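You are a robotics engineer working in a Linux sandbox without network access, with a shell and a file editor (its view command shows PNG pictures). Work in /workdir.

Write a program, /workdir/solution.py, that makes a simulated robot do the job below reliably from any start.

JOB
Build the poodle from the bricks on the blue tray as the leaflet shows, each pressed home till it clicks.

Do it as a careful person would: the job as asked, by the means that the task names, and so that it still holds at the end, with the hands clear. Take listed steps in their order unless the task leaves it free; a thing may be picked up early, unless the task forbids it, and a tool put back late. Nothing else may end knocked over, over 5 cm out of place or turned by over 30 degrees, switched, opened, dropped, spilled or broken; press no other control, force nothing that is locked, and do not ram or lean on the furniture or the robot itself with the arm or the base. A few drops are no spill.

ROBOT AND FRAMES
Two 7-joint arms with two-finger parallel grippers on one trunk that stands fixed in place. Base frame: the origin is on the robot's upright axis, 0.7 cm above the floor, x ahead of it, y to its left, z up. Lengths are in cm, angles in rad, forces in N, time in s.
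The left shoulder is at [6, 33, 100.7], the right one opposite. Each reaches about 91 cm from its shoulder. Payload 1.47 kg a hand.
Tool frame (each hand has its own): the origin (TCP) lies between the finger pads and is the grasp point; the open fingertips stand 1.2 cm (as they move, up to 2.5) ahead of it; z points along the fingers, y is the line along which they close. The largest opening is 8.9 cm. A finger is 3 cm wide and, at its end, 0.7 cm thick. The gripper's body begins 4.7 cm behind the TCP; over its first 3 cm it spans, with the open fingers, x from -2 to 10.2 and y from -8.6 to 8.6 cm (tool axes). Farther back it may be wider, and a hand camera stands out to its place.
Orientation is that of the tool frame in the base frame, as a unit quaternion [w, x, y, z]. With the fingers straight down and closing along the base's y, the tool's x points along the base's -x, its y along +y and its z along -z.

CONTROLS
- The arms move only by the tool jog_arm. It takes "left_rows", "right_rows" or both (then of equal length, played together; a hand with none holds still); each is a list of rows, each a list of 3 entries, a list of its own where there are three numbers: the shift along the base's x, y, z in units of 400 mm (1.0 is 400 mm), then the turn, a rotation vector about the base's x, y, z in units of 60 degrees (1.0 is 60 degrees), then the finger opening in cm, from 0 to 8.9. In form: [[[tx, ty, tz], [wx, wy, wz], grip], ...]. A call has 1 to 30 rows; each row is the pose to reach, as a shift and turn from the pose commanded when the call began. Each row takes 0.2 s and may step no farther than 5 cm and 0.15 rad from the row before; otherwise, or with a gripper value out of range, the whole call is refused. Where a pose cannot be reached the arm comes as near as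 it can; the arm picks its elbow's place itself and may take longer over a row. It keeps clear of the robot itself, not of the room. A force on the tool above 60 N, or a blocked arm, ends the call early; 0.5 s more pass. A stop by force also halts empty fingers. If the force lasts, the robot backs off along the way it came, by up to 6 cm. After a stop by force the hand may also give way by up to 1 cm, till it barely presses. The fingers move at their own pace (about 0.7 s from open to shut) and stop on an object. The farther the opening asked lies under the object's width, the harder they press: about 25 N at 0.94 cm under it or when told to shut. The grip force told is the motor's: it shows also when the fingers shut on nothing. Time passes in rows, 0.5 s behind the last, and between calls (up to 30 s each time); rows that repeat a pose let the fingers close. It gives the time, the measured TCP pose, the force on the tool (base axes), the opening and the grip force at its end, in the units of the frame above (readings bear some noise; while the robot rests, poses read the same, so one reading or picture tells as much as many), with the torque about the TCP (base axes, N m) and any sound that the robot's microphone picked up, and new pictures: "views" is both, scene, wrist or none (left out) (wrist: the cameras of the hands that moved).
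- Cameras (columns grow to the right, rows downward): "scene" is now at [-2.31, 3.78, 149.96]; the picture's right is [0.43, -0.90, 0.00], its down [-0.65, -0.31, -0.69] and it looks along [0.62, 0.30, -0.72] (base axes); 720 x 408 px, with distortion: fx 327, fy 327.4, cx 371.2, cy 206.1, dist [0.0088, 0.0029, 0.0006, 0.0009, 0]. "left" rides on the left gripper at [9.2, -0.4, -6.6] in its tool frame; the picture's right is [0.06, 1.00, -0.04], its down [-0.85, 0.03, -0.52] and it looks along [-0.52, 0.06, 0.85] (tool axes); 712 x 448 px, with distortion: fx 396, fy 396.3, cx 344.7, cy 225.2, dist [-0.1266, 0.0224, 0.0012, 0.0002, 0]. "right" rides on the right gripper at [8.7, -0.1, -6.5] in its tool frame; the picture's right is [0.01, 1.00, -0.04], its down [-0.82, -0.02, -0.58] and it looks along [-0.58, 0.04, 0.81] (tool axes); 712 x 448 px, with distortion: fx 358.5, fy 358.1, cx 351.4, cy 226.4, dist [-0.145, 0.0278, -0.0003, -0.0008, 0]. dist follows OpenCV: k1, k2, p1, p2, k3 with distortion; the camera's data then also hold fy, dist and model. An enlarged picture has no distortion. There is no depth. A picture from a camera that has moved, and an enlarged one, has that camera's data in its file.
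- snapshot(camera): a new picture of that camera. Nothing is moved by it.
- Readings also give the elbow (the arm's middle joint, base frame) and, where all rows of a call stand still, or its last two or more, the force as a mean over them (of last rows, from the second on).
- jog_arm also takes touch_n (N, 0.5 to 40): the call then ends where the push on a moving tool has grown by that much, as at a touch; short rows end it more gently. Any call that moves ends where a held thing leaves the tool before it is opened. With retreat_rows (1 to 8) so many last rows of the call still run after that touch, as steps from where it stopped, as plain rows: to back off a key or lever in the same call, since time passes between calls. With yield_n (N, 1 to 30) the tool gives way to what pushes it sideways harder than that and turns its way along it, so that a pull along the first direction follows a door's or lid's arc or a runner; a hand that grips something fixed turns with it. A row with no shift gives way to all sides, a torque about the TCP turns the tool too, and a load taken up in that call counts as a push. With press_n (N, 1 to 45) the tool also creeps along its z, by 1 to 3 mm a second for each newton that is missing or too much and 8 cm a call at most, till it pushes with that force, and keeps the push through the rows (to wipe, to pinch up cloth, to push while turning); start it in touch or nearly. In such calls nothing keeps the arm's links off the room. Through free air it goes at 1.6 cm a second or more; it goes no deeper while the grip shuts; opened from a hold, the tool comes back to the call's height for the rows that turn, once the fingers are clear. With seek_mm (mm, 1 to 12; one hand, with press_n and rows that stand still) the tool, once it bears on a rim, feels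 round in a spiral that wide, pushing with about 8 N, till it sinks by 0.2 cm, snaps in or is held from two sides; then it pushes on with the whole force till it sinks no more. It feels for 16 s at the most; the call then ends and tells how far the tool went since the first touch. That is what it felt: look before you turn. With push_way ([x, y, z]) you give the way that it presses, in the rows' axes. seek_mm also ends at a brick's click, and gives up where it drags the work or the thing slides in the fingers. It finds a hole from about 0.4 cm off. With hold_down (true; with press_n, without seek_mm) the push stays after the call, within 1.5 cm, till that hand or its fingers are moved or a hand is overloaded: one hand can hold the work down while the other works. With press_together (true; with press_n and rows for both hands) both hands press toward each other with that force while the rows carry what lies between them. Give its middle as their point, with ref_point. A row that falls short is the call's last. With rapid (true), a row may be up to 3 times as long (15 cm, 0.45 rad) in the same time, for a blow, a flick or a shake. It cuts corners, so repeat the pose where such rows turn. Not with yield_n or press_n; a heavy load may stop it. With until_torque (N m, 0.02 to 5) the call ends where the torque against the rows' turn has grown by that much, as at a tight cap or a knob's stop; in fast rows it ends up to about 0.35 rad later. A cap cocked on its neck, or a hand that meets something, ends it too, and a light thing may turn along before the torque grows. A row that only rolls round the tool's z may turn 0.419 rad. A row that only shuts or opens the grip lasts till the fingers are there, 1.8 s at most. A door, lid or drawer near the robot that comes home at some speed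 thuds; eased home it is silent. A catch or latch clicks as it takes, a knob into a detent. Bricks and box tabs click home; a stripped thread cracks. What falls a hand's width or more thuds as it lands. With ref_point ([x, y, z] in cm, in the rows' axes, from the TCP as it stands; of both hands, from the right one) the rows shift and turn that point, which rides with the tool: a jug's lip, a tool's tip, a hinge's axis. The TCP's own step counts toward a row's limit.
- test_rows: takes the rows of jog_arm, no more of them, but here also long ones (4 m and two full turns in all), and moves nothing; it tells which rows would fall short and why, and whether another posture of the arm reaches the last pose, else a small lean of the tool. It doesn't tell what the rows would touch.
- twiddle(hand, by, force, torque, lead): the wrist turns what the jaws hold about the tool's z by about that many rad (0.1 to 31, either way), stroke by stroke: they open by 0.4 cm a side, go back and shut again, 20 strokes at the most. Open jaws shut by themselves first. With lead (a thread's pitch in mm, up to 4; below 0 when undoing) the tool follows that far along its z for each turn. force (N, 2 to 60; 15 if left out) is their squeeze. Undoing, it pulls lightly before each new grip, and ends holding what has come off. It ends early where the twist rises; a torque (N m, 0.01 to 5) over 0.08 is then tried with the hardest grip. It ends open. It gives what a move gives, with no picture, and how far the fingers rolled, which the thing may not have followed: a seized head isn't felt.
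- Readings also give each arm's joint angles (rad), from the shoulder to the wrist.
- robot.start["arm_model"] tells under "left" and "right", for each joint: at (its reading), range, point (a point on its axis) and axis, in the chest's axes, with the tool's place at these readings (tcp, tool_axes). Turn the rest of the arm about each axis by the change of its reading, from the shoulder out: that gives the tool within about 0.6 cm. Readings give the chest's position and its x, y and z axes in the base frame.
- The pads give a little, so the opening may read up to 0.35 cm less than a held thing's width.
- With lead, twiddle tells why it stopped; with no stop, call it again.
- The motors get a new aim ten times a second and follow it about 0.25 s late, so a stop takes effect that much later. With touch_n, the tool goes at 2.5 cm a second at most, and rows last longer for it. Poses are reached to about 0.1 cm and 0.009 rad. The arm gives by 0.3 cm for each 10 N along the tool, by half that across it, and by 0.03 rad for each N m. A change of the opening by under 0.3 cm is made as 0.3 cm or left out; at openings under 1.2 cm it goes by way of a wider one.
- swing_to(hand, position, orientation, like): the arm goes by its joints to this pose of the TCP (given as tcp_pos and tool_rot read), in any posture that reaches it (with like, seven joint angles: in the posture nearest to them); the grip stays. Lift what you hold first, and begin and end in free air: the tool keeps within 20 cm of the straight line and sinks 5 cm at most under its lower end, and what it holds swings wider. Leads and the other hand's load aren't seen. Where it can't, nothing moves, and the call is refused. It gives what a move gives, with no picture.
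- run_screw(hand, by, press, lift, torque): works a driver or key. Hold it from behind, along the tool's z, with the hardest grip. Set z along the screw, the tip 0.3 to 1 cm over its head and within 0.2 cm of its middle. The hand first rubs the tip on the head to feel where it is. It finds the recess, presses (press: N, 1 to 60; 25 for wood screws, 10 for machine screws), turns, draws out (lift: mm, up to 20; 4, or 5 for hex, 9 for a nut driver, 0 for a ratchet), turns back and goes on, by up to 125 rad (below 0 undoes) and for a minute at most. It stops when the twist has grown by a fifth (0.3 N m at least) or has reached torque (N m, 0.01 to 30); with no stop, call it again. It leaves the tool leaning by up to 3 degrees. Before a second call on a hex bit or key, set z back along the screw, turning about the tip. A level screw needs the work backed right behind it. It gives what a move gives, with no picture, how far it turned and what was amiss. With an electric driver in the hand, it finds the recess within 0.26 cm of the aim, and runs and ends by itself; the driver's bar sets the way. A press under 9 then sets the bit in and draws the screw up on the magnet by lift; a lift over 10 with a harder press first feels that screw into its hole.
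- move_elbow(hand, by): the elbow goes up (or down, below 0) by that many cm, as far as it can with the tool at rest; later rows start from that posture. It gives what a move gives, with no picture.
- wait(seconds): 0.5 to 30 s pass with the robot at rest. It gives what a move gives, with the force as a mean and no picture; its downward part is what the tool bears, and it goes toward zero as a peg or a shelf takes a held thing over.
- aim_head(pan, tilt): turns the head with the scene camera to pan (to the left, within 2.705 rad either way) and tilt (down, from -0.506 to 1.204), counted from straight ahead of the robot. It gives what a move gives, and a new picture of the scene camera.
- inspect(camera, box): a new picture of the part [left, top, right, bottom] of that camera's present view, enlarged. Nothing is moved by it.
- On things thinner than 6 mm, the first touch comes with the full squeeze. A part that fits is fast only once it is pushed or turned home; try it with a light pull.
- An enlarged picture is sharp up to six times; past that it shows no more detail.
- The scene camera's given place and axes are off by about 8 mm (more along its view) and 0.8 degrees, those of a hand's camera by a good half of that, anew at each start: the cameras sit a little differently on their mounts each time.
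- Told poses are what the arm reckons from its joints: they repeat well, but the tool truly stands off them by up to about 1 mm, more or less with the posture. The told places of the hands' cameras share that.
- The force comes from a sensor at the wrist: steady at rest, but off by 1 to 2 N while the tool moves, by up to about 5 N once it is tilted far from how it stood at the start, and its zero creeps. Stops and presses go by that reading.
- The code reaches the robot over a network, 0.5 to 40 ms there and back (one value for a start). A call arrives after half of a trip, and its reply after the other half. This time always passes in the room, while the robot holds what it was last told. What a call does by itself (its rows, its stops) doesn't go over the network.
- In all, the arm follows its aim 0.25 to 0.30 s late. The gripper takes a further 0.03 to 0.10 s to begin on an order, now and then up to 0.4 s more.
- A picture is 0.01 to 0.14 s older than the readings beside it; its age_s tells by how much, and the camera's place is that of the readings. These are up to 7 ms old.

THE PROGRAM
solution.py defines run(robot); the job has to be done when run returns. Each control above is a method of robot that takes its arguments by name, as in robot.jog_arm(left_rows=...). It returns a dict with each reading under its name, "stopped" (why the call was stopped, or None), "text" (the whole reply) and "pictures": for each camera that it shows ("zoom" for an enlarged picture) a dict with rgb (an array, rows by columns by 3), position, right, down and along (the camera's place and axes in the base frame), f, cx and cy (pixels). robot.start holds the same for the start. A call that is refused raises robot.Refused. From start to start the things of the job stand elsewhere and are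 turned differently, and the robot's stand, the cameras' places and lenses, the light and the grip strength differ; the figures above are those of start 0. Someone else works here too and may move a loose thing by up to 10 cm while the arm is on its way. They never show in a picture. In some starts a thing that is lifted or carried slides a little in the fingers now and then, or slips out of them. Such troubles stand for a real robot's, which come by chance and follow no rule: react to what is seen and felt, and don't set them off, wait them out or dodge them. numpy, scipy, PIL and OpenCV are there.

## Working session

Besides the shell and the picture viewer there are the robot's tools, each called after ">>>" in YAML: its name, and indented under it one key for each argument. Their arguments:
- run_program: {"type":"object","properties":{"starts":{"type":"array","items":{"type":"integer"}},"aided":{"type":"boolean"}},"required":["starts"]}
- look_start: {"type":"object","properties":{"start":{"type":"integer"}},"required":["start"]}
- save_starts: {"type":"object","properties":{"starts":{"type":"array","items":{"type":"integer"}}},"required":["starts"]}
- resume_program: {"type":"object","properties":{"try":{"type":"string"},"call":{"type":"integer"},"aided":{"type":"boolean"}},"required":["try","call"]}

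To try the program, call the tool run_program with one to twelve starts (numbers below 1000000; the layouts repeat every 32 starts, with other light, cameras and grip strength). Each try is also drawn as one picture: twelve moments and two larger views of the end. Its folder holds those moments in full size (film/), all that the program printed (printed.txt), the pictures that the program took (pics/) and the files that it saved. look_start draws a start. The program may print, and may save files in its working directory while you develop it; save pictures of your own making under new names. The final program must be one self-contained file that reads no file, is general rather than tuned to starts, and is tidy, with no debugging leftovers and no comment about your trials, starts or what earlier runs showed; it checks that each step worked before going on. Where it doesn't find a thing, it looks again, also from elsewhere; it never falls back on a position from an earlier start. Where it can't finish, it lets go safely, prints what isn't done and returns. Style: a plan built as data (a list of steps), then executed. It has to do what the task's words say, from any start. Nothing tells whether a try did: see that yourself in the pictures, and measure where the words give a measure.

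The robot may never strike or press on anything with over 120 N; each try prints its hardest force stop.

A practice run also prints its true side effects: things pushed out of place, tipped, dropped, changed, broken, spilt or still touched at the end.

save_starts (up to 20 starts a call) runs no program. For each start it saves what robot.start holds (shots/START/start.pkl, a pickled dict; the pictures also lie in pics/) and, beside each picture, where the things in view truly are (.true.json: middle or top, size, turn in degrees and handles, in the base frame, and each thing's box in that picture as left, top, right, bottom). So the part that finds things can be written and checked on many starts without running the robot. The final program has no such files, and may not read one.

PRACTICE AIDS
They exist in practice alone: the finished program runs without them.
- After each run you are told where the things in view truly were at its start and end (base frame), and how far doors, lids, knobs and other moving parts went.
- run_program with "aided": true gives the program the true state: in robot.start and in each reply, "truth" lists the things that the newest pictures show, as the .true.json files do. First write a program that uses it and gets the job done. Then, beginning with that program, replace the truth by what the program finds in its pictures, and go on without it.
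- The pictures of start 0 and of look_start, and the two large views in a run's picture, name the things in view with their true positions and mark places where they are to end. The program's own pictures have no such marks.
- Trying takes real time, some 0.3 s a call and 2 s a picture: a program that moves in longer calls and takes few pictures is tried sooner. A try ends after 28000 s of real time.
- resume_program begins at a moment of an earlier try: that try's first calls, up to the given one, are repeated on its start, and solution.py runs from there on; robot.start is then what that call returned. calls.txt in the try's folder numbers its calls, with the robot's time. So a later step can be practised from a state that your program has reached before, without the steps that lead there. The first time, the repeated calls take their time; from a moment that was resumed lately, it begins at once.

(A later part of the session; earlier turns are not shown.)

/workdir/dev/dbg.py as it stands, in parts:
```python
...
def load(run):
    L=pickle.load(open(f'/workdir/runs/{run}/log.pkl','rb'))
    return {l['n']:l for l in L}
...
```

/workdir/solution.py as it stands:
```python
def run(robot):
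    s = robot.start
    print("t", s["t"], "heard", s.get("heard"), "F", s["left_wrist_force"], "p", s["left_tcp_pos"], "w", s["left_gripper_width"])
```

>>> resume_program:
  try: "034_start332"
  call: 146

```text
start 332: the program ran to its end; ended at 190 s after 0 calls; force stops 0; side effects: poodle is still touched; picture: runs/038_start332/film.png
truly, at the start (base frame, cm): white round brick middle [65.3, 42.0, 90.7], turned -57.0 degrees; white round brick middle [53.2, 3.1, 90.7], turned -79.0 degrees; pink two-by-two brick middle [67.8, 8.0, 90.7], turned -53.0 degrees; pink two-by-two brick middle [62.0, 1.5, 90.7], turned 43.0 degrees; pink two-by-six brick middle [69.6, 17.5, 90.7], turned -17.0 degrees; white two-by-three brick middle [74.3, 29.8, 90.7], turned 58.0 degrees; white round brick middle [60.5, 39.7, 90.7], turned 99.0 degrees; teal two-by-two building plate middle [69.7, 3.2, 90.1], turned -149.0 degrees; pink two-by-three brick middle [72.6, 38.1, 90.7], turned -120.0 degrees; black one-by-two building tile middle [51.8, 41.4, 89.9], turned -85.0 degrees; white round brick middle [45.6, 5.3, 90.7], turned -80.0 degrees; red ring middle [60.2, -14.8, 99.5], turned -49.0 degrees; orange ring middle [60.2, -14.8, 97.5], turned -49.0 degrees; yellow ring middle [60.2, -14.8, 95.5], turned -49.0 degrees; green base plate middle [53.7, 20.4, 90.1], turned -98.0 degrees; green ring middle [60.2, -14.8, 93.4], turned -49.0 degrees
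truly, at the end (base frame, cm): white round brick middle [54.0, 25.0, 91.4], turned -98.0 degrees; pink two-by-two brick middle [53.0, 18.7, 93.3], turned -98.0 degrees; pink two-by-two brick middle [54.0, 25.0, 93.3], turned 82.0 degrees; pink two-by-six brick middle [53.5, 21.9, 95.2], turned 82.0 degrees; white two-by-three brick middle [74.3, 29.8, 90.7], turned 58.0 degrees; white round brick middle [53.0, 18.7, 91.4], turned 172.0 degrees; teal two-by-two building plate middle [69.7, 3.2, 90.1], turned -149.0 degrees; pink two-by-three brick middle [72.6, 38.1, 90.7], turned -120.0 degrees; white round brick middle [45.6, 5.3, 90.7], turned -80.0 degrees; green base plate middle [53.3, 20.3, 90.1], turned -98.0 degrees; blue play tray middle [61.7, 19.5, 89.7], turned -98.0 degrees; top drawer middle [61.2, 2.1, 75.7], slid to 0.0 (shut 0.0, open 40.0); brick poodle leaflet middle [90.5, 15.6, 102.4], turned -95.0 degrees; red ring middle [60.2, -14.8, 99.5], turned -49.0 degrees; orange ring middle [60.2, -14.8, 97.5], turned -49.0 degrees; yellow ring middle [60.2, -14.8, 95.5], turned -49.0 degrees
truly, parts that move: top drawer slides from 0 (shut) to 400 (open) mm: 0 at the start, 0 to 0 on the way, 0 at the end
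t 189.8 heard None F [-0.2, -2.2, 40.8] p [53.49, 21.73, 98.78] w 0.0
```

>>> resume_program:
  try: "034_start332"
  call: 187

```text
start 332: the program ran to its end; ended at 251 s after 0 calls; force stops 0; side effects: poodle is still touched; picture: runs/039_start332/film.png
truly, at the start (base frame, cm): white round brick middle [65.3, 42.0, 90.7], turned -57.0 degrees; white round brick middle [53.2, 3.1, 90.7], turned -79.0 degrees; pink two-by-two brick middle [67.8, 8.0, 90.7], turned -53.0 degrees; pink two-by-two brick middle [62.0, 1.5, 90.7], turned 43.0 degrees; pink two-by-six brick middle [69.6, 17.5, 90.7], turned -17.0 degrees; white two-by-three brick middle [74.3, 29.8, 90.7], turned 58.0 degrees; white round brick middle [60.5, 39.7, 90.7], turned 99.0 degrees; teal two-by-two building plate middle [69.7, 3.2, 90.1], turned -149.0 degrees; pink two-by-three brick middle [72.6, 38.1, 90.7], turned -120.0 degrees; black one-by-two building tile middle [51.8, 41.4, 89.9], turned -85.0 degrees; white round brick middle [45.6, 5.3, 90.7], turned -80.0 degrees; red ring middle [60.2, -14.8, 99.5], turned -49.0 degrees; orange ring middle [60.2, -14.8, 97.5], turned -49.0 degrees; yellow ring middle [60.2, -14.8, 95.5], turned -49.0 degrees; green base plate middle [53.7, 20.4, 90.1], turned -98.0 degrees; green ring middle [60.2, -14.8, 93.4], turned -49.0 degrees
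truly, at the end (base frame, cm): white round brick middle [53.6, 24.7, 97.1], turned 82.0 degrees; white round brick middle [53.6, 24.7, 91.4], turned -98.0 degrees; pink two-by-two brick middle [52.7, 18.4, 93.3], turned -98.0 degrees; pink two-by-two brick middle [53.6, 24.7, 93.3], turned 82.0 degrees; pink two-by-six brick middle [53.1, 21.6, 95.2], turned 82.0 degrees; white two-by-three brick middle [74.4, 29.8, 90.7], turned 58.0 degrees; white round brick middle [52.7, 18.4, 91.4], turned 172.0 degrees; teal two-by-two building plate middle [69.7, 3.2, 90.1], turned -149.0 degrees; pink two-by-three brick middle [72.6, 38.1, 90.7], turned -120.0 degrees; white round brick middle [45.6, 5.3, 90.7], turned -80.0 degrees; green base plate middle [52.9, 20.0, 90.1], turned -98.0 degrees; blue play tray middle [61.7, 19.5, 89.7], turned -98.0 degrees; top drawer middle [61.2, 2.1, 75.7], slid to 0.0 (shut 0.0, open 40.0); red ring middle [60.2, -14.8, 99.5], turned -49.0 degrees; brick poodle leaflet middle [90.5, 15.6, 102.4], turned -95.0 degrees; orange ring middle [60.2, -14.8, 97.5], turned -49.0 degrees
truly, parts that move: top drawer slides from 0 (shut) to 400 (open) mm: 0 at the start, 0 to 0 on the way, 0 at the end
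t 250.9 heard None F [-0.9, -0.9, 21.7] p [53.48, 24.67, 100.71] w 0.0
```

>>> resume_program:
  try: "034_start332"
  call: 249

```text
start 332: the program ran to its end; ended at 330 s after 0 calls; force stops 0; side effects: poodle is still touched; picture: runs/040_start332/film.png
truly, at the start (base frame, cm): white round brick middle [65.3, 42.0, 90.7], turned -57.0 degrees; white round brick middle [53.2, 3.1, 90.7], turned -79.0 degrees; pink two-by-two brick middle [67.8, 8.0, 90.7], turned -53.0 degrees; pink two-by-two brick middle [62.0, 1.5, 90.7], turned 43.0 degrees; pink two-by-six brick middle [69.6, 17.5, 90.7], turned -17.0 degrees; white two-by-three brick middle [74.3, 29.8, 90.7], turned 58.0 degrees; white round brick middle [60.5, 39.7, 90.7], turned 99.0 degrees; teal two-by-two building plate middle [69.7, 3.2, 90.1], turned -149.0 degrees; pink two-by-three brick middle [72.6, 38.1, 90.7], turned -120.0 degrees; black one-by-two building tile middle [51.8, 41.4, 89.9], turned -85.0 degrees; white round brick middle [45.6, 5.3, 90.7], turned -80.0 degrees; red ring middle [60.2, -14.8, 99.5], turned -49.0 degrees; orange ring middle [60.2, -14.8, 97.5], turned -49.0 degrees; yellow ring middle [60.2, -14.8, 95.5], turned -49.0 degrees; green base plate middle [53.7, 20.4, 90.1], turned -98.0 degrees; green ring middle [60.2, -14.8, 93.4], turned -49.0 degrees
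truly, at the end (base frame, cm): white round brick middle [53.0, 24.4, 97.1], turned 82.0 degrees; white round brick middle [53.0, 24.4, 91.4], turned -98.0 degrees; pink two-by-two brick middle [52.2, 18.1, 93.3], turned -98.0 degrees; pink two-by-two brick middle [53.0, 24.4, 93.3], turned 82.0 degrees; pink two-by-six brick middle [52.6, 21.2, 95.2], turned 82.0 degrees; white two-by-three brick middle [52.3, 18.8, 97.1], turned 82.0 degrees; white round brick middle [52.2, 18.0, 91.4], turned 172.0 degrees; teal two-by-two building plate middle [52.2, 18.1, 98.4], turned 172.0 degrees; pink two-by-three brick middle [72.6, 38.1, 90.7], turned -120.0 degrees; white round brick middle [45.6, 5.3, 90.7], turned -80.0 degrees; green base plate middle [52.4, 19.6, 90.1], turned -98.0 degrees; blue play tray middle [61.7, 19.5, 89.7], turned -98.0 degrees; top drawer middle [61.2, 2.1, 75.7], slid to 0.0 (shut 0.0, open 40.0); red ring middle [60.2, -14.8, 99.5], turned -49.0 degrees; orange ring middle [60.2, -14.8, 97.5], turned -49.0 degrees; yellow ring middle [60.2, -14.8, 95.5], turned -49.0 degrees
truly, parts that move: top drawer slides from 0 (shut) to 400 (open) mm: 0 at the start, 0 to 0 on the way, 0 at the end
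t 330.0 heard click F [-1.3, -0.6, 21.3] p [52.04, 18.07, 101.3] w 0.0
```

>>> resume_program:
  try: "034_start332"
  call: 160

```text
start 332: the program ran to its end; ended at 210 s after 0 calls; force stops 0; side effects: poodle is still touched; picture: runs/041_start332/film.png
truly, at the start (base frame, cm): white round brick middle [65.3, 42.0, 90.7], turned -57.0 degrees; white round brick middle [53.2, 3.1, 90.7], turned -79.0 degrees; pink two-by-two brick middle [67.8, 8.0, 90.7], turned -53.0 degrees; pink two-by-two brick middle [62.0, 1.5, 90.7], turned 43.0 degrees; pink two-by-six brick middle [69.6, 17.5, 90.7], turned -17.0 degrees; white two-by-three brick middle [74.3, 29.8, 90.7], turned 58.0 degrees; white round brick middle [60.5, 39.7, 90.7], turned 99.0 degrees; teal two-by-two building plate middle [69.7, 3.2, 90.1], turned -149.0 degrees; pink two-by-three brick middle [72.6, 38.1, 90.7], turned -120.0 degrees; black one-by-two building tile middle [51.8, 41.4, 89.9], turned -85.0 degrees; white round brick middle [45.6, 5.3, 90.7], turned -80.0 degrees; red ring middle [60.2, -14.8, 99.5], turned -49.0 degrees; orange ring middle [60.2, -14.8, 97.5], turned -49.0 degrees; yellow ring middle [60.2, -14.8, 95.5], turned -49.0 degrees; green base plate middle [53.7, 20.4, 90.1], turned -98.0 degrees; green ring middle [60.2, -14.8, 93.4], turned -49.0 degrees
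truly, at the end (base frame, cm): white round brick middle [53.7, 24.8, 91.4], turned -98.0 degrees; pink two-by-two brick middle [52.8, 18.5, 93.3], turned -98.0 degrees; pink two-by-two brick middle [53.7, 24.8, 93.3], turned 82.0 degrees; pink two-by-six brick middle [53.2, 21.6, 95.2], turned 82.0 degrees; white two-by-three brick middle [74.4, 29.8, 90.7], turned 58.0 degrees; white round brick middle [52.8, 18.5, 91.4], turned 172.0 degrees; teal two-by-two building plate middle [69.7, 3.2, 90.1], turned -149.0 degrees; pink two-by-three brick middle [72.6, 38.1, 90.7], turned -120.0 degrees; white round brick middle [45.6, 5.3, 90.7], turned -80.0 degrees; green base plate middle [53.0, 20.0, 90.1], turned -98.0 degrees; blue play tray middle [61.7, 19.5, 89.7], turned -98.0 degrees; top drawer middle [61.2, 2.1, 75.7], slid to 0.0 (shut 0.0, open 40.0); red ring middle [60.2, -14.8, 99.5], turned -49.0 degrees; orange ring middle [60.2, -14.8, 97.5], turned -49.0 degrees; yellow ring middle [60.2, -14.8, 95.5], turned -49.0 degrees; green ring middle [60.2, -14.8, 93.4], turned -49.0 degrees
truly, parts that move: top drawer slides from 0 (shut) to 400 (open) mm: 0 at the start, 0 to 0 on the way, 0 at the end
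t 210.4 heard None F [0.8, -1.0, 38.8] p [52.74, 18.36, 98.79] w 0.0
```

>>> resume_program:
  try: "034_start332"
  call: 201

```text
start 332: the program ran to its end; ended at 271 s after 0 calls; force stops 0; side effects: poodle is still touched; picture: runs/042_start332/film.png
truly, at the start (base frame, cm): white round brick middle [65.3, 42.0, 90.7], turned -57.0 degrees; white round brick middle [53.2, 3.1, 90.7], turned -79.0 degrees; pink two-by-two brick middle [67.8, 8.0, 90.7], turned -53.0 degrees; pink two-by-two brick middle [62.0, 1.5, 90.7], turned 43.0 degrees; pink two-by-six brick middle [69.6, 17.5, 90.7], turned -17.0 degrees; white two-by-three brick middle [74.3, 29.8, 90.7], turned 58.0 degrees; white round brick middle [60.5, 39.7, 90.7], turned 99.0 degrees; teal two-by-two building plate middle [69.7, 3.2, 90.1], turned -149.0 degrees; pink two-by-three brick middle [72.6, 38.1, 90.7], turned -120.0 degrees; black one-by-two building tile middle [51.8, 41.4, 89.9], turned -85.0 degrees; white round brick middle [45.6, 5.3, 90.7], turned -80.0 degrees; red ring middle [60.2, -14.8, 99.5], turned -49.0 degrees; orange ring middle [60.2, -14.8, 97.5], turned -49.0 degrees; yellow ring middle [60.2, -14.8, 95.5], turned -49.0 degrees; green base plate middle [53.7, 20.4, 90.1], turned -98.0 degrees; green ring middle [60.2, -14.8, 93.4], turned -49.0 degrees
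truly, at the end (base frame, cm): white round brick middle [53.3, 24.5, 97.1], turned 82.0 degrees; white round brick middle [53.3, 24.5, 91.4], turned -98.0 degrees; pink two-by-two brick middle [52.4, 18.1, 93.3], turned -98.0 degrees; pink two-by-two brick middle [53.3, 24.5, 93.3], turned 82.0 degrees; pink two-by-six brick middle [52.9, 21.3, 95.2], turned 82.0 degrees; white two-by-three brick middle [74.4, 29.8, 90.7], turned 58.0 degrees; white round brick middle [52.4, 18.1, 91.4], turned 172.0 degrees; teal two-by-two building plate middle [69.7, 3.2, 90.1], turned -149.0 degrees; pink two-by-three brick middle [72.6, 38.1, 90.7], turned -120.0 degrees; white round brick middle [45.6, 5.3, 90.7], turned -80.0 degrees; green base plate middle [52.6, 19.7, 90.1], turned -98.0 degrees; blue play tray middle [61.7, 19.5, 89.7], turned -98.0 degrees; top drawer middle [61.2, 2.1, 75.7], slid to 0.0 (shut 0.0, open 40.0); red ring middle [60.2, -14.8, 99.5], turned -49.0 degrees; orange ring middle [60.2, -14.8, 97.5], turned -49.0 degrees; yellow ring middle [60.2, -14.8, 95.5], turned -49.0 degrees
truly, parts that move: top drawer slides from 0 (shut) to 400 (open) mm: 0 at the start, 0 to 0 on the way, 0 at the end
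t 271.2 heard None F [0.4, -0.1, 39.0] p [52.39, 18.01, 98.79] w 0.0
```

>>> resume_program:
  try: "034_start332"
  call: 153

```text
start 332: the program ran to its end; ended at 200 s after 0 calls; force stops 0; side effects: poodle is still touched; picture: runs/043_start332/film.png
truly, at the start (base frame, cm): white round brick middle [65.3, 42.0, 90.7], turned -57.0 degrees; white round brick middle [53.2, 3.1, 90.7], turned -79.0 degrees; pink two-by-two brick middle [67.8, 8.0, 90.7], turned -53.0 degrees; pink two-by-two brick middle [62.0, 1.5, 90.7], turned 43.0 degrees; pink two-by-six brick middle [69.6, 17.5, 90.7], turned -17.0 degrees; white two-by-three brick middle [74.3, 29.8, 90.7], turned 58.0 degrees; white round brick middle [60.5, 39.7, 90.7], turned 99.0 degrees; teal two-by-two building plate middle [69.7, 3.2, 90.1], turned -149.0 degrees; pink two-by-three brick middle [72.6, 38.1, 90.7], turned -120.0 degrees; black one-by-two building tile middle [51.8, 41.4, 89.9], turned -85.0 degrees; white round brick middle [45.6, 5.3, 90.7], turned -80.0 degrees; red ring middle [60.2, -14.8, 99.5], turned -49.0 degrees; orange ring middle [60.2, -14.8, 97.5], turned -49.0 degrees; yellow ring middle [60.2, -14.8, 95.5], turned -49.0 degrees; green base plate middle [53.7, 20.4, 90.1], turned -98.0 degrees; green ring middle [60.2, -14.8, 93.4], turned -49.0 degrees
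truly, at the end (base frame, cm): white round brick middle [53.8, 24.9, 91.4], turned -98.0 degrees; pink two-by-two brick middle [52.9, 18.6, 93.3], turned -98.0 degrees; pink two-by-two brick middle [53.8, 24.9, 93.3], turned 82.0 degrees; pink two-by-six brick middle [53.4, 21.7, 95.2], turned 82.0 degrees; white two-by-three brick middle [74.4, 29.8, 90.7], turned 58.0 degrees; white round brick middle [52.9, 18.6, 91.4], turned 172.0 degrees; teal two-by-two building plate middle [69.7, 3.2, 90.1], turned -149.0 degrees; pink two-by-three brick middle [72.6, 38.1, 90.7], turned -120.0 degrees; white round brick middle [45.6, 5.3, 90.7], turned -80.0 degrees; green base plate middle [53.1, 20.2, 90.1], turned -98.0 degrees; blue play tray middle [61.7, 19.5, 89.7], turned -98.0 degrees; top drawer middle [61.2, 2.1, 75.7], slid to 0.0 (shut 0.0, open 40.0); red ring middle [60.2, -14.8, 99.5], turned -49.0 degrees; brick poodle leaflet middle [90.5, 15.6, 102.4], turned -95.0 degrees; orange ring middle [60.2, -14.8, 97.5], turned -49.0 degrees; yellow ring middle [60.2, -14.8, 95.5], turned -49.0 degrees
truly, parts that move: top drawer slides from 0 (shut) to 400 (open) mm: 0 at the start, 0 to 0 on the way, 0 at the end
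t 200.0 heard None F [-0.1, -2.4, 39.6] p [53.81, 24.79, 98.79] w 0.0
```

>>> resume_program:
  try: "034_start332"
  call: 179

```text
start 332: the program ran to its end; ended at 240 s after 0 calls; force stops 0; side effects: poodle is still touched; picture: runs/044_start332/film.png
truly, at the start (base frame, cm): white round brick middle [65.3, 42.0, 90.7], turned -57.0 degrees; white round brick middle [53.2, 3.1, 90.7], turned -79.0 degrees; pink two-by-two brick middle [67.8, 8.0, 90.7], turned -53.0 degrees; pink two-by-two brick middle [62.0, 1.5, 90.7], turned 43.0 degrees; pink two-by-six brick middle [69.6, 17.5, 90.7], turned -17.0 degrees; white two-by-three brick middle [74.3, 29.8, 90.7], turned 58.0 degrees; white round brick middle [60.5, 39.7, 90.7], turned 99.0 degrees; teal two-by-two building plate middle [69.7, 3.2, 90.1], turned -149.0 degrees; pink two-by-three brick middle [72.6, 38.1, 90.7], turned -120.0 degrees; black one-by-two building tile middle [51.8, 41.4, 89.9], turned -85.0 degrees; white round brick middle [45.6, 5.3, 90.7], turned -80.0 degrees; red ring middle [60.2, -14.8, 99.5], turned -49.0 degrees; orange ring middle [60.2, -14.8, 97.5], turned -49.0 degrees; yellow ring middle [60.2, -14.8, 95.5], turned -49.0 degrees; green base plate middle [53.7, 20.4, 90.1], turned -98.0 degrees; green ring middle [60.2, -14.8, 93.4], turned -49.0 degrees
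truly, at the end (base frame, cm): white round brick middle [53.6, 24.8, 91.4], turned -98.0 degrees; pink two-by-two brick middle [52.7, 18.4, 93.3], turned -98.0 degrees; pink two-by-two brick middle [53.6, 24.8, 93.3], turned 82.0 degrees; pink two-by-six brick middle [53.2, 21.6, 95.2], turned 82.0 degrees; white two-by-three brick middle [74.4, 29.8, 90.7], turned 58.0 degrees; white round brick middle [52.7, 18.4, 91.4], turned 172.0 degrees; teal two-by-two building plate middle [69.7, 3.2, 90.1], turned -149.0 degrees; pink two-by-three brick middle [72.6, 38.1, 90.7], turned -120.0 degrees; white round brick middle [45.6, 5.3, 90.7], turned -80.0 degrees; green base plate middle [53.0, 20.0, 90.1], turned -98.0 degrees; blue play tray middle [61.7, 19.5, 89.7], turned -98.0 degrees; top drawer middle [61.2, 2.1, 75.7], slid to 0.0 (shut 0.0, open 40.0); red ring middle [60.2, -14.8, 99.5], turned -49.0 degrees; brick poodle leaflet middle [90.5, 15.6, 102.4], turned -95.0 degrees; orange ring middle [60.2, -14.8, 97.5], turned -49.0 degrees; yellow ring middle [60.2, -14.8, 95.5], turned -49.0 degrees
truly, parts that move: top drawer slides from 0 (shut) to 400 (open) mm: 0 at the start, 0 to 0 on the way, 0 at the end
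t 239.7 heard click F [-2.4, -0.3, 14.6] p [53.63, 24.66, 99.15] w 3.15
```

>>> resume_program:
  try: "034_start332"
  call: 138

```text
start 332: the program ran to its end; ended at 180 s after 0 calls; force stops 0; side effects: poodle is still touched; picture: runs/045_start332/film.png
truly, at the start (base frame, cm): white round brick middle [65.3, 42.0, 90.7], turned -57.0 degrees; white round brick middle [53.2, 3.1, 90.7], turned -79.0 degrees; pink two-by-two brick middle [67.8, 8.0, 90.7], turned -53.0 degrees; pink two-by-two brick middle [62.0, 1.5, 90.7], turned 43.0 degrees; pink two-by-six brick middle [69.6, 17.5, 90.7], turned -17.0 degrees; white two-by-three brick middle [74.3, 29.8, 90.7], turned 58.0 degrees; white round brick middle [60.5, 39.7, 90.7], turned 99.0 degrees; teal two-by-two building plate middle [69.7, 3.2, 90.1], turned -149.0 degrees; pink two-by-three brick middle [72.6, 38.1, 90.7], turned -120.0 degrees; black one-by-two building tile middle [51.8, 41.4, 89.9], turned -85.0 degrees; white round brick middle [45.6, 5.3, 90.7], turned -80.0 degrees; red ring middle [60.2, -14.8, 99.5], turned -49.0 degrees; orange ring middle [60.2, -14.8, 97.5], turned -49.0 degrees; yellow ring middle [60.2, -14.8, 95.5], turned -49.0 degrees; green base plate middle [53.7, 20.4, 90.1], turned -98.0 degrees; green ring middle [60.2, -14.8, 93.4], turned -49.0 degrees
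truly, at the end (base frame, cm): white round brick middle [65.3, 42.0, 90.7], turned -57.0 degrees; white round brick middle [54.2, 25.2, 91.4], turned -98.0 degrees; pink two-by-two brick middle [53.2, 18.9, 93.3], turned -98.0 degrees; pink two-by-two brick middle [54.2, 25.2, 93.3], turned 82.0 degrees; pink two-by-six brick middle [53.7, 22.0, 95.2], turned 82.0 degrees; white two-by-three brick middle [74.3, 29.8, 90.7], turned 58.0 degrees; white round brick middle [53.2, 18.9, 91.4], turned 172.0 degrees; teal two-by-two building plate middle [69.7, 3.2, 90.1], turned -149.0 degrees; pink two-by-three brick middle [72.6, 38.1, 90.7], turned -120.0 degrees; black one-by-two building tile middle [51.8, 41.4, 89.9], turned -85.0 degrees; white round brick middle [45.6, 5.3, 90.7], turned -80.0 degrees; green base plate middle [53.5, 20.4, 90.1], turned -98.0 degrees; blue play tray middle [61.7, 19.5, 89.7], turned -98.0 degrees; top drawer middle [61.2, 2.1, 75.7], slid to 0.0 (shut 0.0, open 40.0); brick poodle leaflet middle [90.5, 15.6, 102.4], turned -95.0 degrees; red ring middle [60.2, -14.8, 99.5], turned -49.0 degrees
truly, parts that move: top drawer slides from 0 (shut) to 400 (open) mm: 0 at the start, 0 to 0 on the way, 0 at the end
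t 180.0 heard click F [0.6, -0.4, 43.4] p [53.61, 21.93, 98.79] w 0.0
```

>>> resume_program:
  try: "034_start332"
  call: 139

```text
start 332: the program ran to its end; ended at 182 s after 0 calls; force stops 0; side effects: poodle is still touched; picture: runs/046_start332/film.png
truly, at the start (base frame, cm): white round brick middle [65.3, 42.0, 90.7], turned -57.0 degrees; white round brick middle [53.2, 3.1, 90.7], turned -79.0 degrees; pink two-by-two brick middle [67.8, 8.0, 90.7], turned -53.0 degrees; pink two-by-two brick middle [62.0, 1.5, 90.7], turned 43.0 degrees; pink two-by-six brick middle [69.6, 17.5, 90.7], turned -17.0 degrees; white two-by-three brick middle [74.3, 29.8, 90.7], turned 58.0 degrees; white round brick middle [60.5, 39.7, 90.7], turned 99.0 degrees; teal two-by-two building plate middle [69.7, 3.2, 90.1], turned -149.0 degrees; pink two-by-three brick middle [72.6, 38.1, 90.7], turned -120.0 degrees; black one-by-two building tile middle [51.8, 41.4, 89.9], turned -85.0 degrees; white round brick middle [45.6, 5.3, 90.7], turned -80.0 degrees; red ring middle [60.2, -14.8, 99.5], turned -49.0 degrees; orange ring middle [60.2, -14.8, 97.5], turned -49.0 degrees; yellow ring middle [60.2, -14.8, 95.5], turned -49.0 degrees; green base plate middle [53.7, 20.4, 90.1], turned -98.0 degrees; green ring middle [60.2, -14.8, 93.4], turned -49.0 degrees
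truly, at the end (base frame, cm): white round brick middle [54.0, 25.0, 91.4], turned -98.0 degrees; pink two-by-two brick middle [53.1, 18.7, 93.3], turned -98.0 degrees; pink two-by-two brick middle [54.0, 25.0, 93.3], turned 82.0 degrees; pink two-by-six brick middle [53.5, 21.9, 95.2], turned 82.0 degrees; white two-by-three brick middle [74.3, 29.8, 90.7], turned 58.0 degrees; white round brick middle [53.1, 18.7, 91.4], turned 172.0 degrees; teal two-by-two building plate middle [69.7, 3.2, 90.1], turned -149.0 degrees; pink two-by-three brick middle [72.6, 38.1, 90.7], turned -120.0 degrees; white round brick middle [45.6, 5.3, 90.7], turned -80.0 degrees; green base plate middle [53.3, 20.3, 90.1], turned -98.0 degrees; blue play tray middle [61.7, 19.5, 89.7], turned -98.0 degrees; top drawer middle [61.2, 2.1, 75.7], slid to 0.0 (shut 0.0, open 40.0); brick poodle leaflet middle [90.5, 15.6, 102.4], turned -95.0 degrees; red ring middle [60.2, -14.8, 99.5], turned -49.0 degrees; orange ring middle [60.2, -14.8, 97.5], turned -49.0 degrees; yellow ring middle [60.2, -14.8, 95.5], turned -49.0 degrees
truly, parts that move: top drawer slides from 0 (shut) to 400 (open) mm: 0 at the start, 0 to 0 on the way, 0 at the end
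t 181.5 heard None F [0.3, 0.4, 2.3] p [53.49, 21.78, 98.8] w 0.0
```

>>> resume_program:
  try: "034_start332"
  call: 180

```text
start 332: the program ran to its end; ended at 241 s after 0 calls; force stops 0; side effects: poodle is still touched; picture: runs/047_start332/film.png
truly, at the start (base frame, cm): white round brick middle [65.3, 42.0, 90.7], turned -57.0 degrees; white round brick middle [53.2, 3.1, 90.7], turned -79.0 degrees; pink two-by-two brick middle [67.8, 8.0, 90.7], turned -53.0 degrees; pink two-by-two brick middle [62.0, 1.5, 90.7], turned 43.0 degrees; pink two-by-six brick middle [69.6, 17.5, 90.7], turned -17.0 degrees; white two-by-three brick middle [74.3, 29.8, 90.7], turned 58.0 degrees; white round brick middle [60.5, 39.7, 90.7], turned 99.0 degrees; teal two-by-two building plate middle [69.7, 3.2, 90.1], turned -149.0 degrees; pink two-by-three brick middle [72.6, 38.1, 90.7], turned -120.0 degrees; black one-by-two building tile middle [51.8, 41.4, 89.9], turned -85.0 degrees; white round brick middle [45.6, 5.3, 90.7], turned -80.0 degrees; red ring middle [60.2, -14.8, 99.5], turned -49.0 degrees; orange ring middle [60.2, -14.8, 97.5], turned -49.0 degrees; yellow ring middle [60.2, -14.8, 95.5], turned -49.0 degrees; green base plate middle [53.7, 20.4, 90.1], turned -98.0 degrees; green ring middle [60.2, -14.8, 93.4], turned -49.0 degrees
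truly, at the end (base frame, cm): white round brick middle [53.5, 24.7, 97.1], turned 82.0 degrees; white round brick middle [53.5, 24.7, 91.4], turned -98.0 degrees; pink two-by-two brick middle [52.6, 18.4, 93.3], turned -98.0 degrees; pink two-by-two brick middle [53.5, 24.7, 93.3], turned 82.0 degrees; pink two-by-six brick middle [53.1, 21.6, 95.2], turned 82.0 degrees; white two-by-three brick middle [74.4, 29.8, 90.7], turned 58.0 degrees; white round brick middle [52.6, 18.4, 91.4], turned 172.0 degrees; teal two-by-two building plate middle [69.7, 3.2, 90.1], turned -149.0 degrees; pink two-by-three brick middle [72.6, 38.1, 90.7], turned -120.0 degrees; black one-by-two building tile middle [51.8, 41.4, 89.9], turned -85.0 degrees; white round brick middle [45.6, 5.3, 90.7], turned -80.0 degrees; green base plate middle [52.9, 20.0, 90.1], turned -98.0 degrees; blue play tray middle [61.7, 19.5, 89.7], turned -98.0 degrees; top drawer middle [61.2, 2.1, 75.7], slid to 0.0 (shut 0.0, open 40.0); red ring middle [60.2, -14.8, 99.5], turned -49.0 degrees; brick poodle leaflet middle [90.5, 15.6, 102.4], turned -95.0 degrees
truly, parts that move: top drawer slides from 0 (shut) to 400 (open) mm: 0 at the start, 0 to 0 on the way, 0 at the end
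t 241.2 heard None F [0.3, 0.2, 3.4] p [53.54, 24.62, 99.16] w 3.15
```

```bash
cd /workdir; python3 - <<'E'
import glob,pickle,collections
c=collections.Counter()
for f in glob.glob('runs/01[89]_start*/log.pkl')+glob.glob('runs/02[01]_start*/log.pkl'):
    for e in pickle.load(open(f,'rb')):
        if e['r'].get('heard'): c[e['name'],e['r']['heard']]+=1
print(c)
E
```

```text
Counter({('jog_arm', 'click'): 509, ('jog_arm', 'thud'): 63, ('jog_arm', 'pop'): 6})
```

>>> resume_program:
  try: "034_start332"
  call: 130

```text
start 332: the program ran to its end; ended at 171 s after 0 calls; force stops 0; side effects: poodle is still touched; picture: runs/048_start332/film.png
truly, at the start (base frame, cm): white round brick middle [65.3, 42.0, 90.7], turned -57.0 degrees; white round brick middle [53.2, 3.1, 90.7], turned -79.0 degrees; pink two-by-two brick middle [67.8, 8.0, 90.7], turned -53.0 degrees; pink two-by-two brick middle [62.0, 1.5, 90.7], turned 43.0 degrees; pink two-by-six brick middle [69.6, 17.5, 90.7], turned -17.0 degrees; white two-by-three brick middle [74.3, 29.8, 90.7], turned 58.0 degrees; white round brick middle [60.5, 39.7, 90.7], turned 99.0 degrees; teal two-by-two building plate middle [69.7, 3.2, 90.1], turned -149.0 degrees; pink two-by-three brick middle [72.6, 38.1, 90.7], turned -120.0 degrees; black one-by-two building tile middle [51.8, 41.4, 89.9], turned -85.0 degrees; white round brick middle [45.6, 5.3, 90.7], turned -80.0 degrees; red ring middle [60.2, -14.8, 99.5], turned -49.0 degrees; orange ring middle [60.2, -14.8, 97.5], turned -49.0 degrees; yellow ring middle [60.2, -14.8, 95.5], turned -49.0 degrees; green base plate middle [53.7, 20.4, 90.1], turned -98.0 degrees; green ring middle [60.2, -14.8, 93.4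], turned -49.0 degrees
truly, at the end (base frame, cm): white round brick middle [65.3, 42.0, 90.7], turned -57.0 degrees; white round brick middle [54.2, 25.2, 91.4], turned -98.0 degrees; pink two-by-two brick middle [53.3, 18.9, 93.3], turned -98.0 degrees; pink two-by-two brick middle [54.2, 25.2, 93.3], turned 82.0 degrees; pink two-by-six brick middle [53.7, 22.0, 95.4], turned 82.0 degrees; white two-by-three brick middle [74.3, 29.8, 90.7], turned 58.0 degrees; white round brick middle [53.3, 18.8, 91.4], turned 172.0 degrees; teal two-by-two building plate middle [69.7, 3.2, 90.1], turned -149.0 degrees; pink two-by-three brick middle [72.6, 38.1, 90.7], turned -120.0 degrees; black one-by-two building tile middle [51.8, 41.4, 89.9], turned -85.0 degrees; white round brick middle [45.6, 5.3, 90.7], turned -80.0 degrees; green base plate middle [53.5, 20.4, 90.1], turned -98.0 degrees; blue play tray middle [61.7, 19.5, 89.7], turned -98.0 degrees; top drawer middle [61.2, 2.1, 75.7], slid to 0.0 (shut 0.0, open 40.0); brick poodle leaflet middle [90.5, 15.6, 102.4], turned -95.0 degrees; red ring middle [60.2, -14.8, 99.5], turned -49.0 degrees
truly, parts that move: top drawer slides from 0 (shut) to 400 (open) mm: 0 at the start, 0 to 0 on the way, 0 at the end
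t 170.6 heard pop, click F [-0.6, -1.1, 12.8] p [53.76, 21.97, 97.53] w 3.15
```

>>> resume_program:
  try: "034_start332"
  call: 194

```text
start 332: the program ran to its end; ended at 261 s after 0 calls; force stops 0; side effects: poodle is still touched; picture: runs/049_start332/film.png
truly, at the start (base frame, cm): white round brick middle [65.3, 42.0, 90.7], turned -57.0 degrees; white round brick middle [53.2, 3.1, 90.7], turned -79.0 degrees; pink two-by-two brick middle [67.8, 8.0, 90.7], turned -53.0 degrees; pink two-by-two brick middle [62.0, 1.5, 90.7], turned 43.0 degrees; pink two-by-six brick middle [69.6, 17.5, 90.7], turned -17.0 degrees; white two-by-three brick middle [74.3, 29.8, 90.7], turned 58.0 degrees; white round brick middle [60.5, 39.7, 90.7], turned 99.0 degrees; teal two-by-two building plate middle [69.7, 3.2, 90.1], turned -149.0 degrees; pink two-by-three brick middle [72.6, 38.1, 90.7], turned -120.0 degrees; black one-by-two building tile middle [51.8, 41.4, 89.9], turned -85.0 degrees; white round brick middle [45.6, 5.3, 90.7], turned -80.0 degrees; red ring middle [60.2, -14.8, 99.5], turned -49.0 degrees; orange ring middle [60.2, -14.8, 97.5], turned -49.0 degrees; yellow ring middle [60.2, -14.8, 95.5], turned -49.0 degrees; green base plate middle [53.7, 20.4, 90.1], turned -98.0 degrees; green ring middle [60.2, -14.8, 93.4], turned -49.0 degrees
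truly, at the end (base frame, cm): white round brick middle [53.5, 24.7, 97.1], turned 82.0 degrees; white round brick middle [53.5, 24.7, 91.4], turned -98.0 degrees; pink two-by-two brick middle [52.6, 18.3, 93.3], turned -98.0 degrees; pink two-by-two brick middle [53.5, 24.7, 93.3], turned 82.0 degrees; pink two-by-six brick middle [53.0, 21.5, 95.2], turned 82.0 degrees; white two-by-three brick middle [74.4, 29.8, 90.7], turned 58.0 degrees; white round brick middle [52.6, 18.3, 91.4], turned 172.0 degrees; teal two-by-two building plate middle [69.7, 3.2, 90.1], turned -149.0 degrees; pink two-by-three brick middle [72.6, 38.1, 90.7], turned -120.0 degrees; black one-by-two building tile middle [51.8, 41.4, 89.9], turned -85.0 degrees; white round brick middle [45.6, 5.3, 90.7], turned -80.0 degrees; green base plate middle [52.8, 19.9, 90.1], turned -98.0 degrees; blue play tray middle [61.7, 19.5, 89.7], turned -98.0 degrees; top drawer middle [61.2, 2.1, 75.7], slid to 0.0 (shut 0.0, open 40.0); red ring middle [60.2, -14.8, 99.5], turned -49.0 degrees; brick poodle leaflet middle [90.5, 15.6, 102.4], turned -95.0 degrees
truly, parts that move: top drawer slides from 0 (shut) to 400 (open) mm: 0 at the start, 0 to 0 on the way, 0 at the end
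t 260.8 heard None F [0.1, -2.4, 39.8] p [53.41, 24.59, 100.7] w 0.0
```

```bash
cd /workdir; ls; ls dev; cat dev/build.sh
```

```text
dev
pics
runs
shots
solution.py
start0
a.png
armsim.py
b.png
bak014
bak018
bak021
bak022
bak034
build.sh
cases.py
dbg.py
decode.py
ed.py
elbow.py
exp1.py
exp2.py
exp3.py
exp4.py
exp5.py
held.pkl
heldset.py
joints.py
lib0.py
p1_vision.py
p2_find.py
p3_hand.py
p4_build.py
p4_old013.txt
probe.py
show.py
spy.py
stats.py
stats2.py
stats3.py
sum.sh
survey.py
sv_left.png
sv_right.png
sv_scene.png
t1.py
t10.py
t11.py
t12.py
t13.py
t14.py
t15.py
t16.py
t17.py
t18.py
t2.py
t20.py
t21.pkl
t21.py
t3.py
t4.py
t5.py
t6.py
t7.py
t8.py
t9.py
tr.sh
#!/bin/bash
cd /workdir
if [ "$1" = final ]; then cat dev/p1_vision.py dev/p2_find.py dev/p3_hand.py dev/p4_build.py | grep -v '#DBG$' > solution.py
else cat dev/p1_vision.py dev/p2_find.py dev/p3_hand.py dev/p4_build.py $1 dev/spy.py > solution.py; fi
python3 -c "import solution" && wc -l solution.py
```

```bash
cd /workdir; dev/build.sh final; md5sum solution.py; wc -l solution.py dev/p*.py
```

```text
1634 solution.py
90ea576ac5d91472f5893a18d9360af6  solution.py
  1634 solution.py
   412 dev/p1_vision.py
   221 dev/p2_find.py
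   279 dev/p3_hand.py
   744 dev/p4_build.py
     3 dev/probe.py
  3293 total
```

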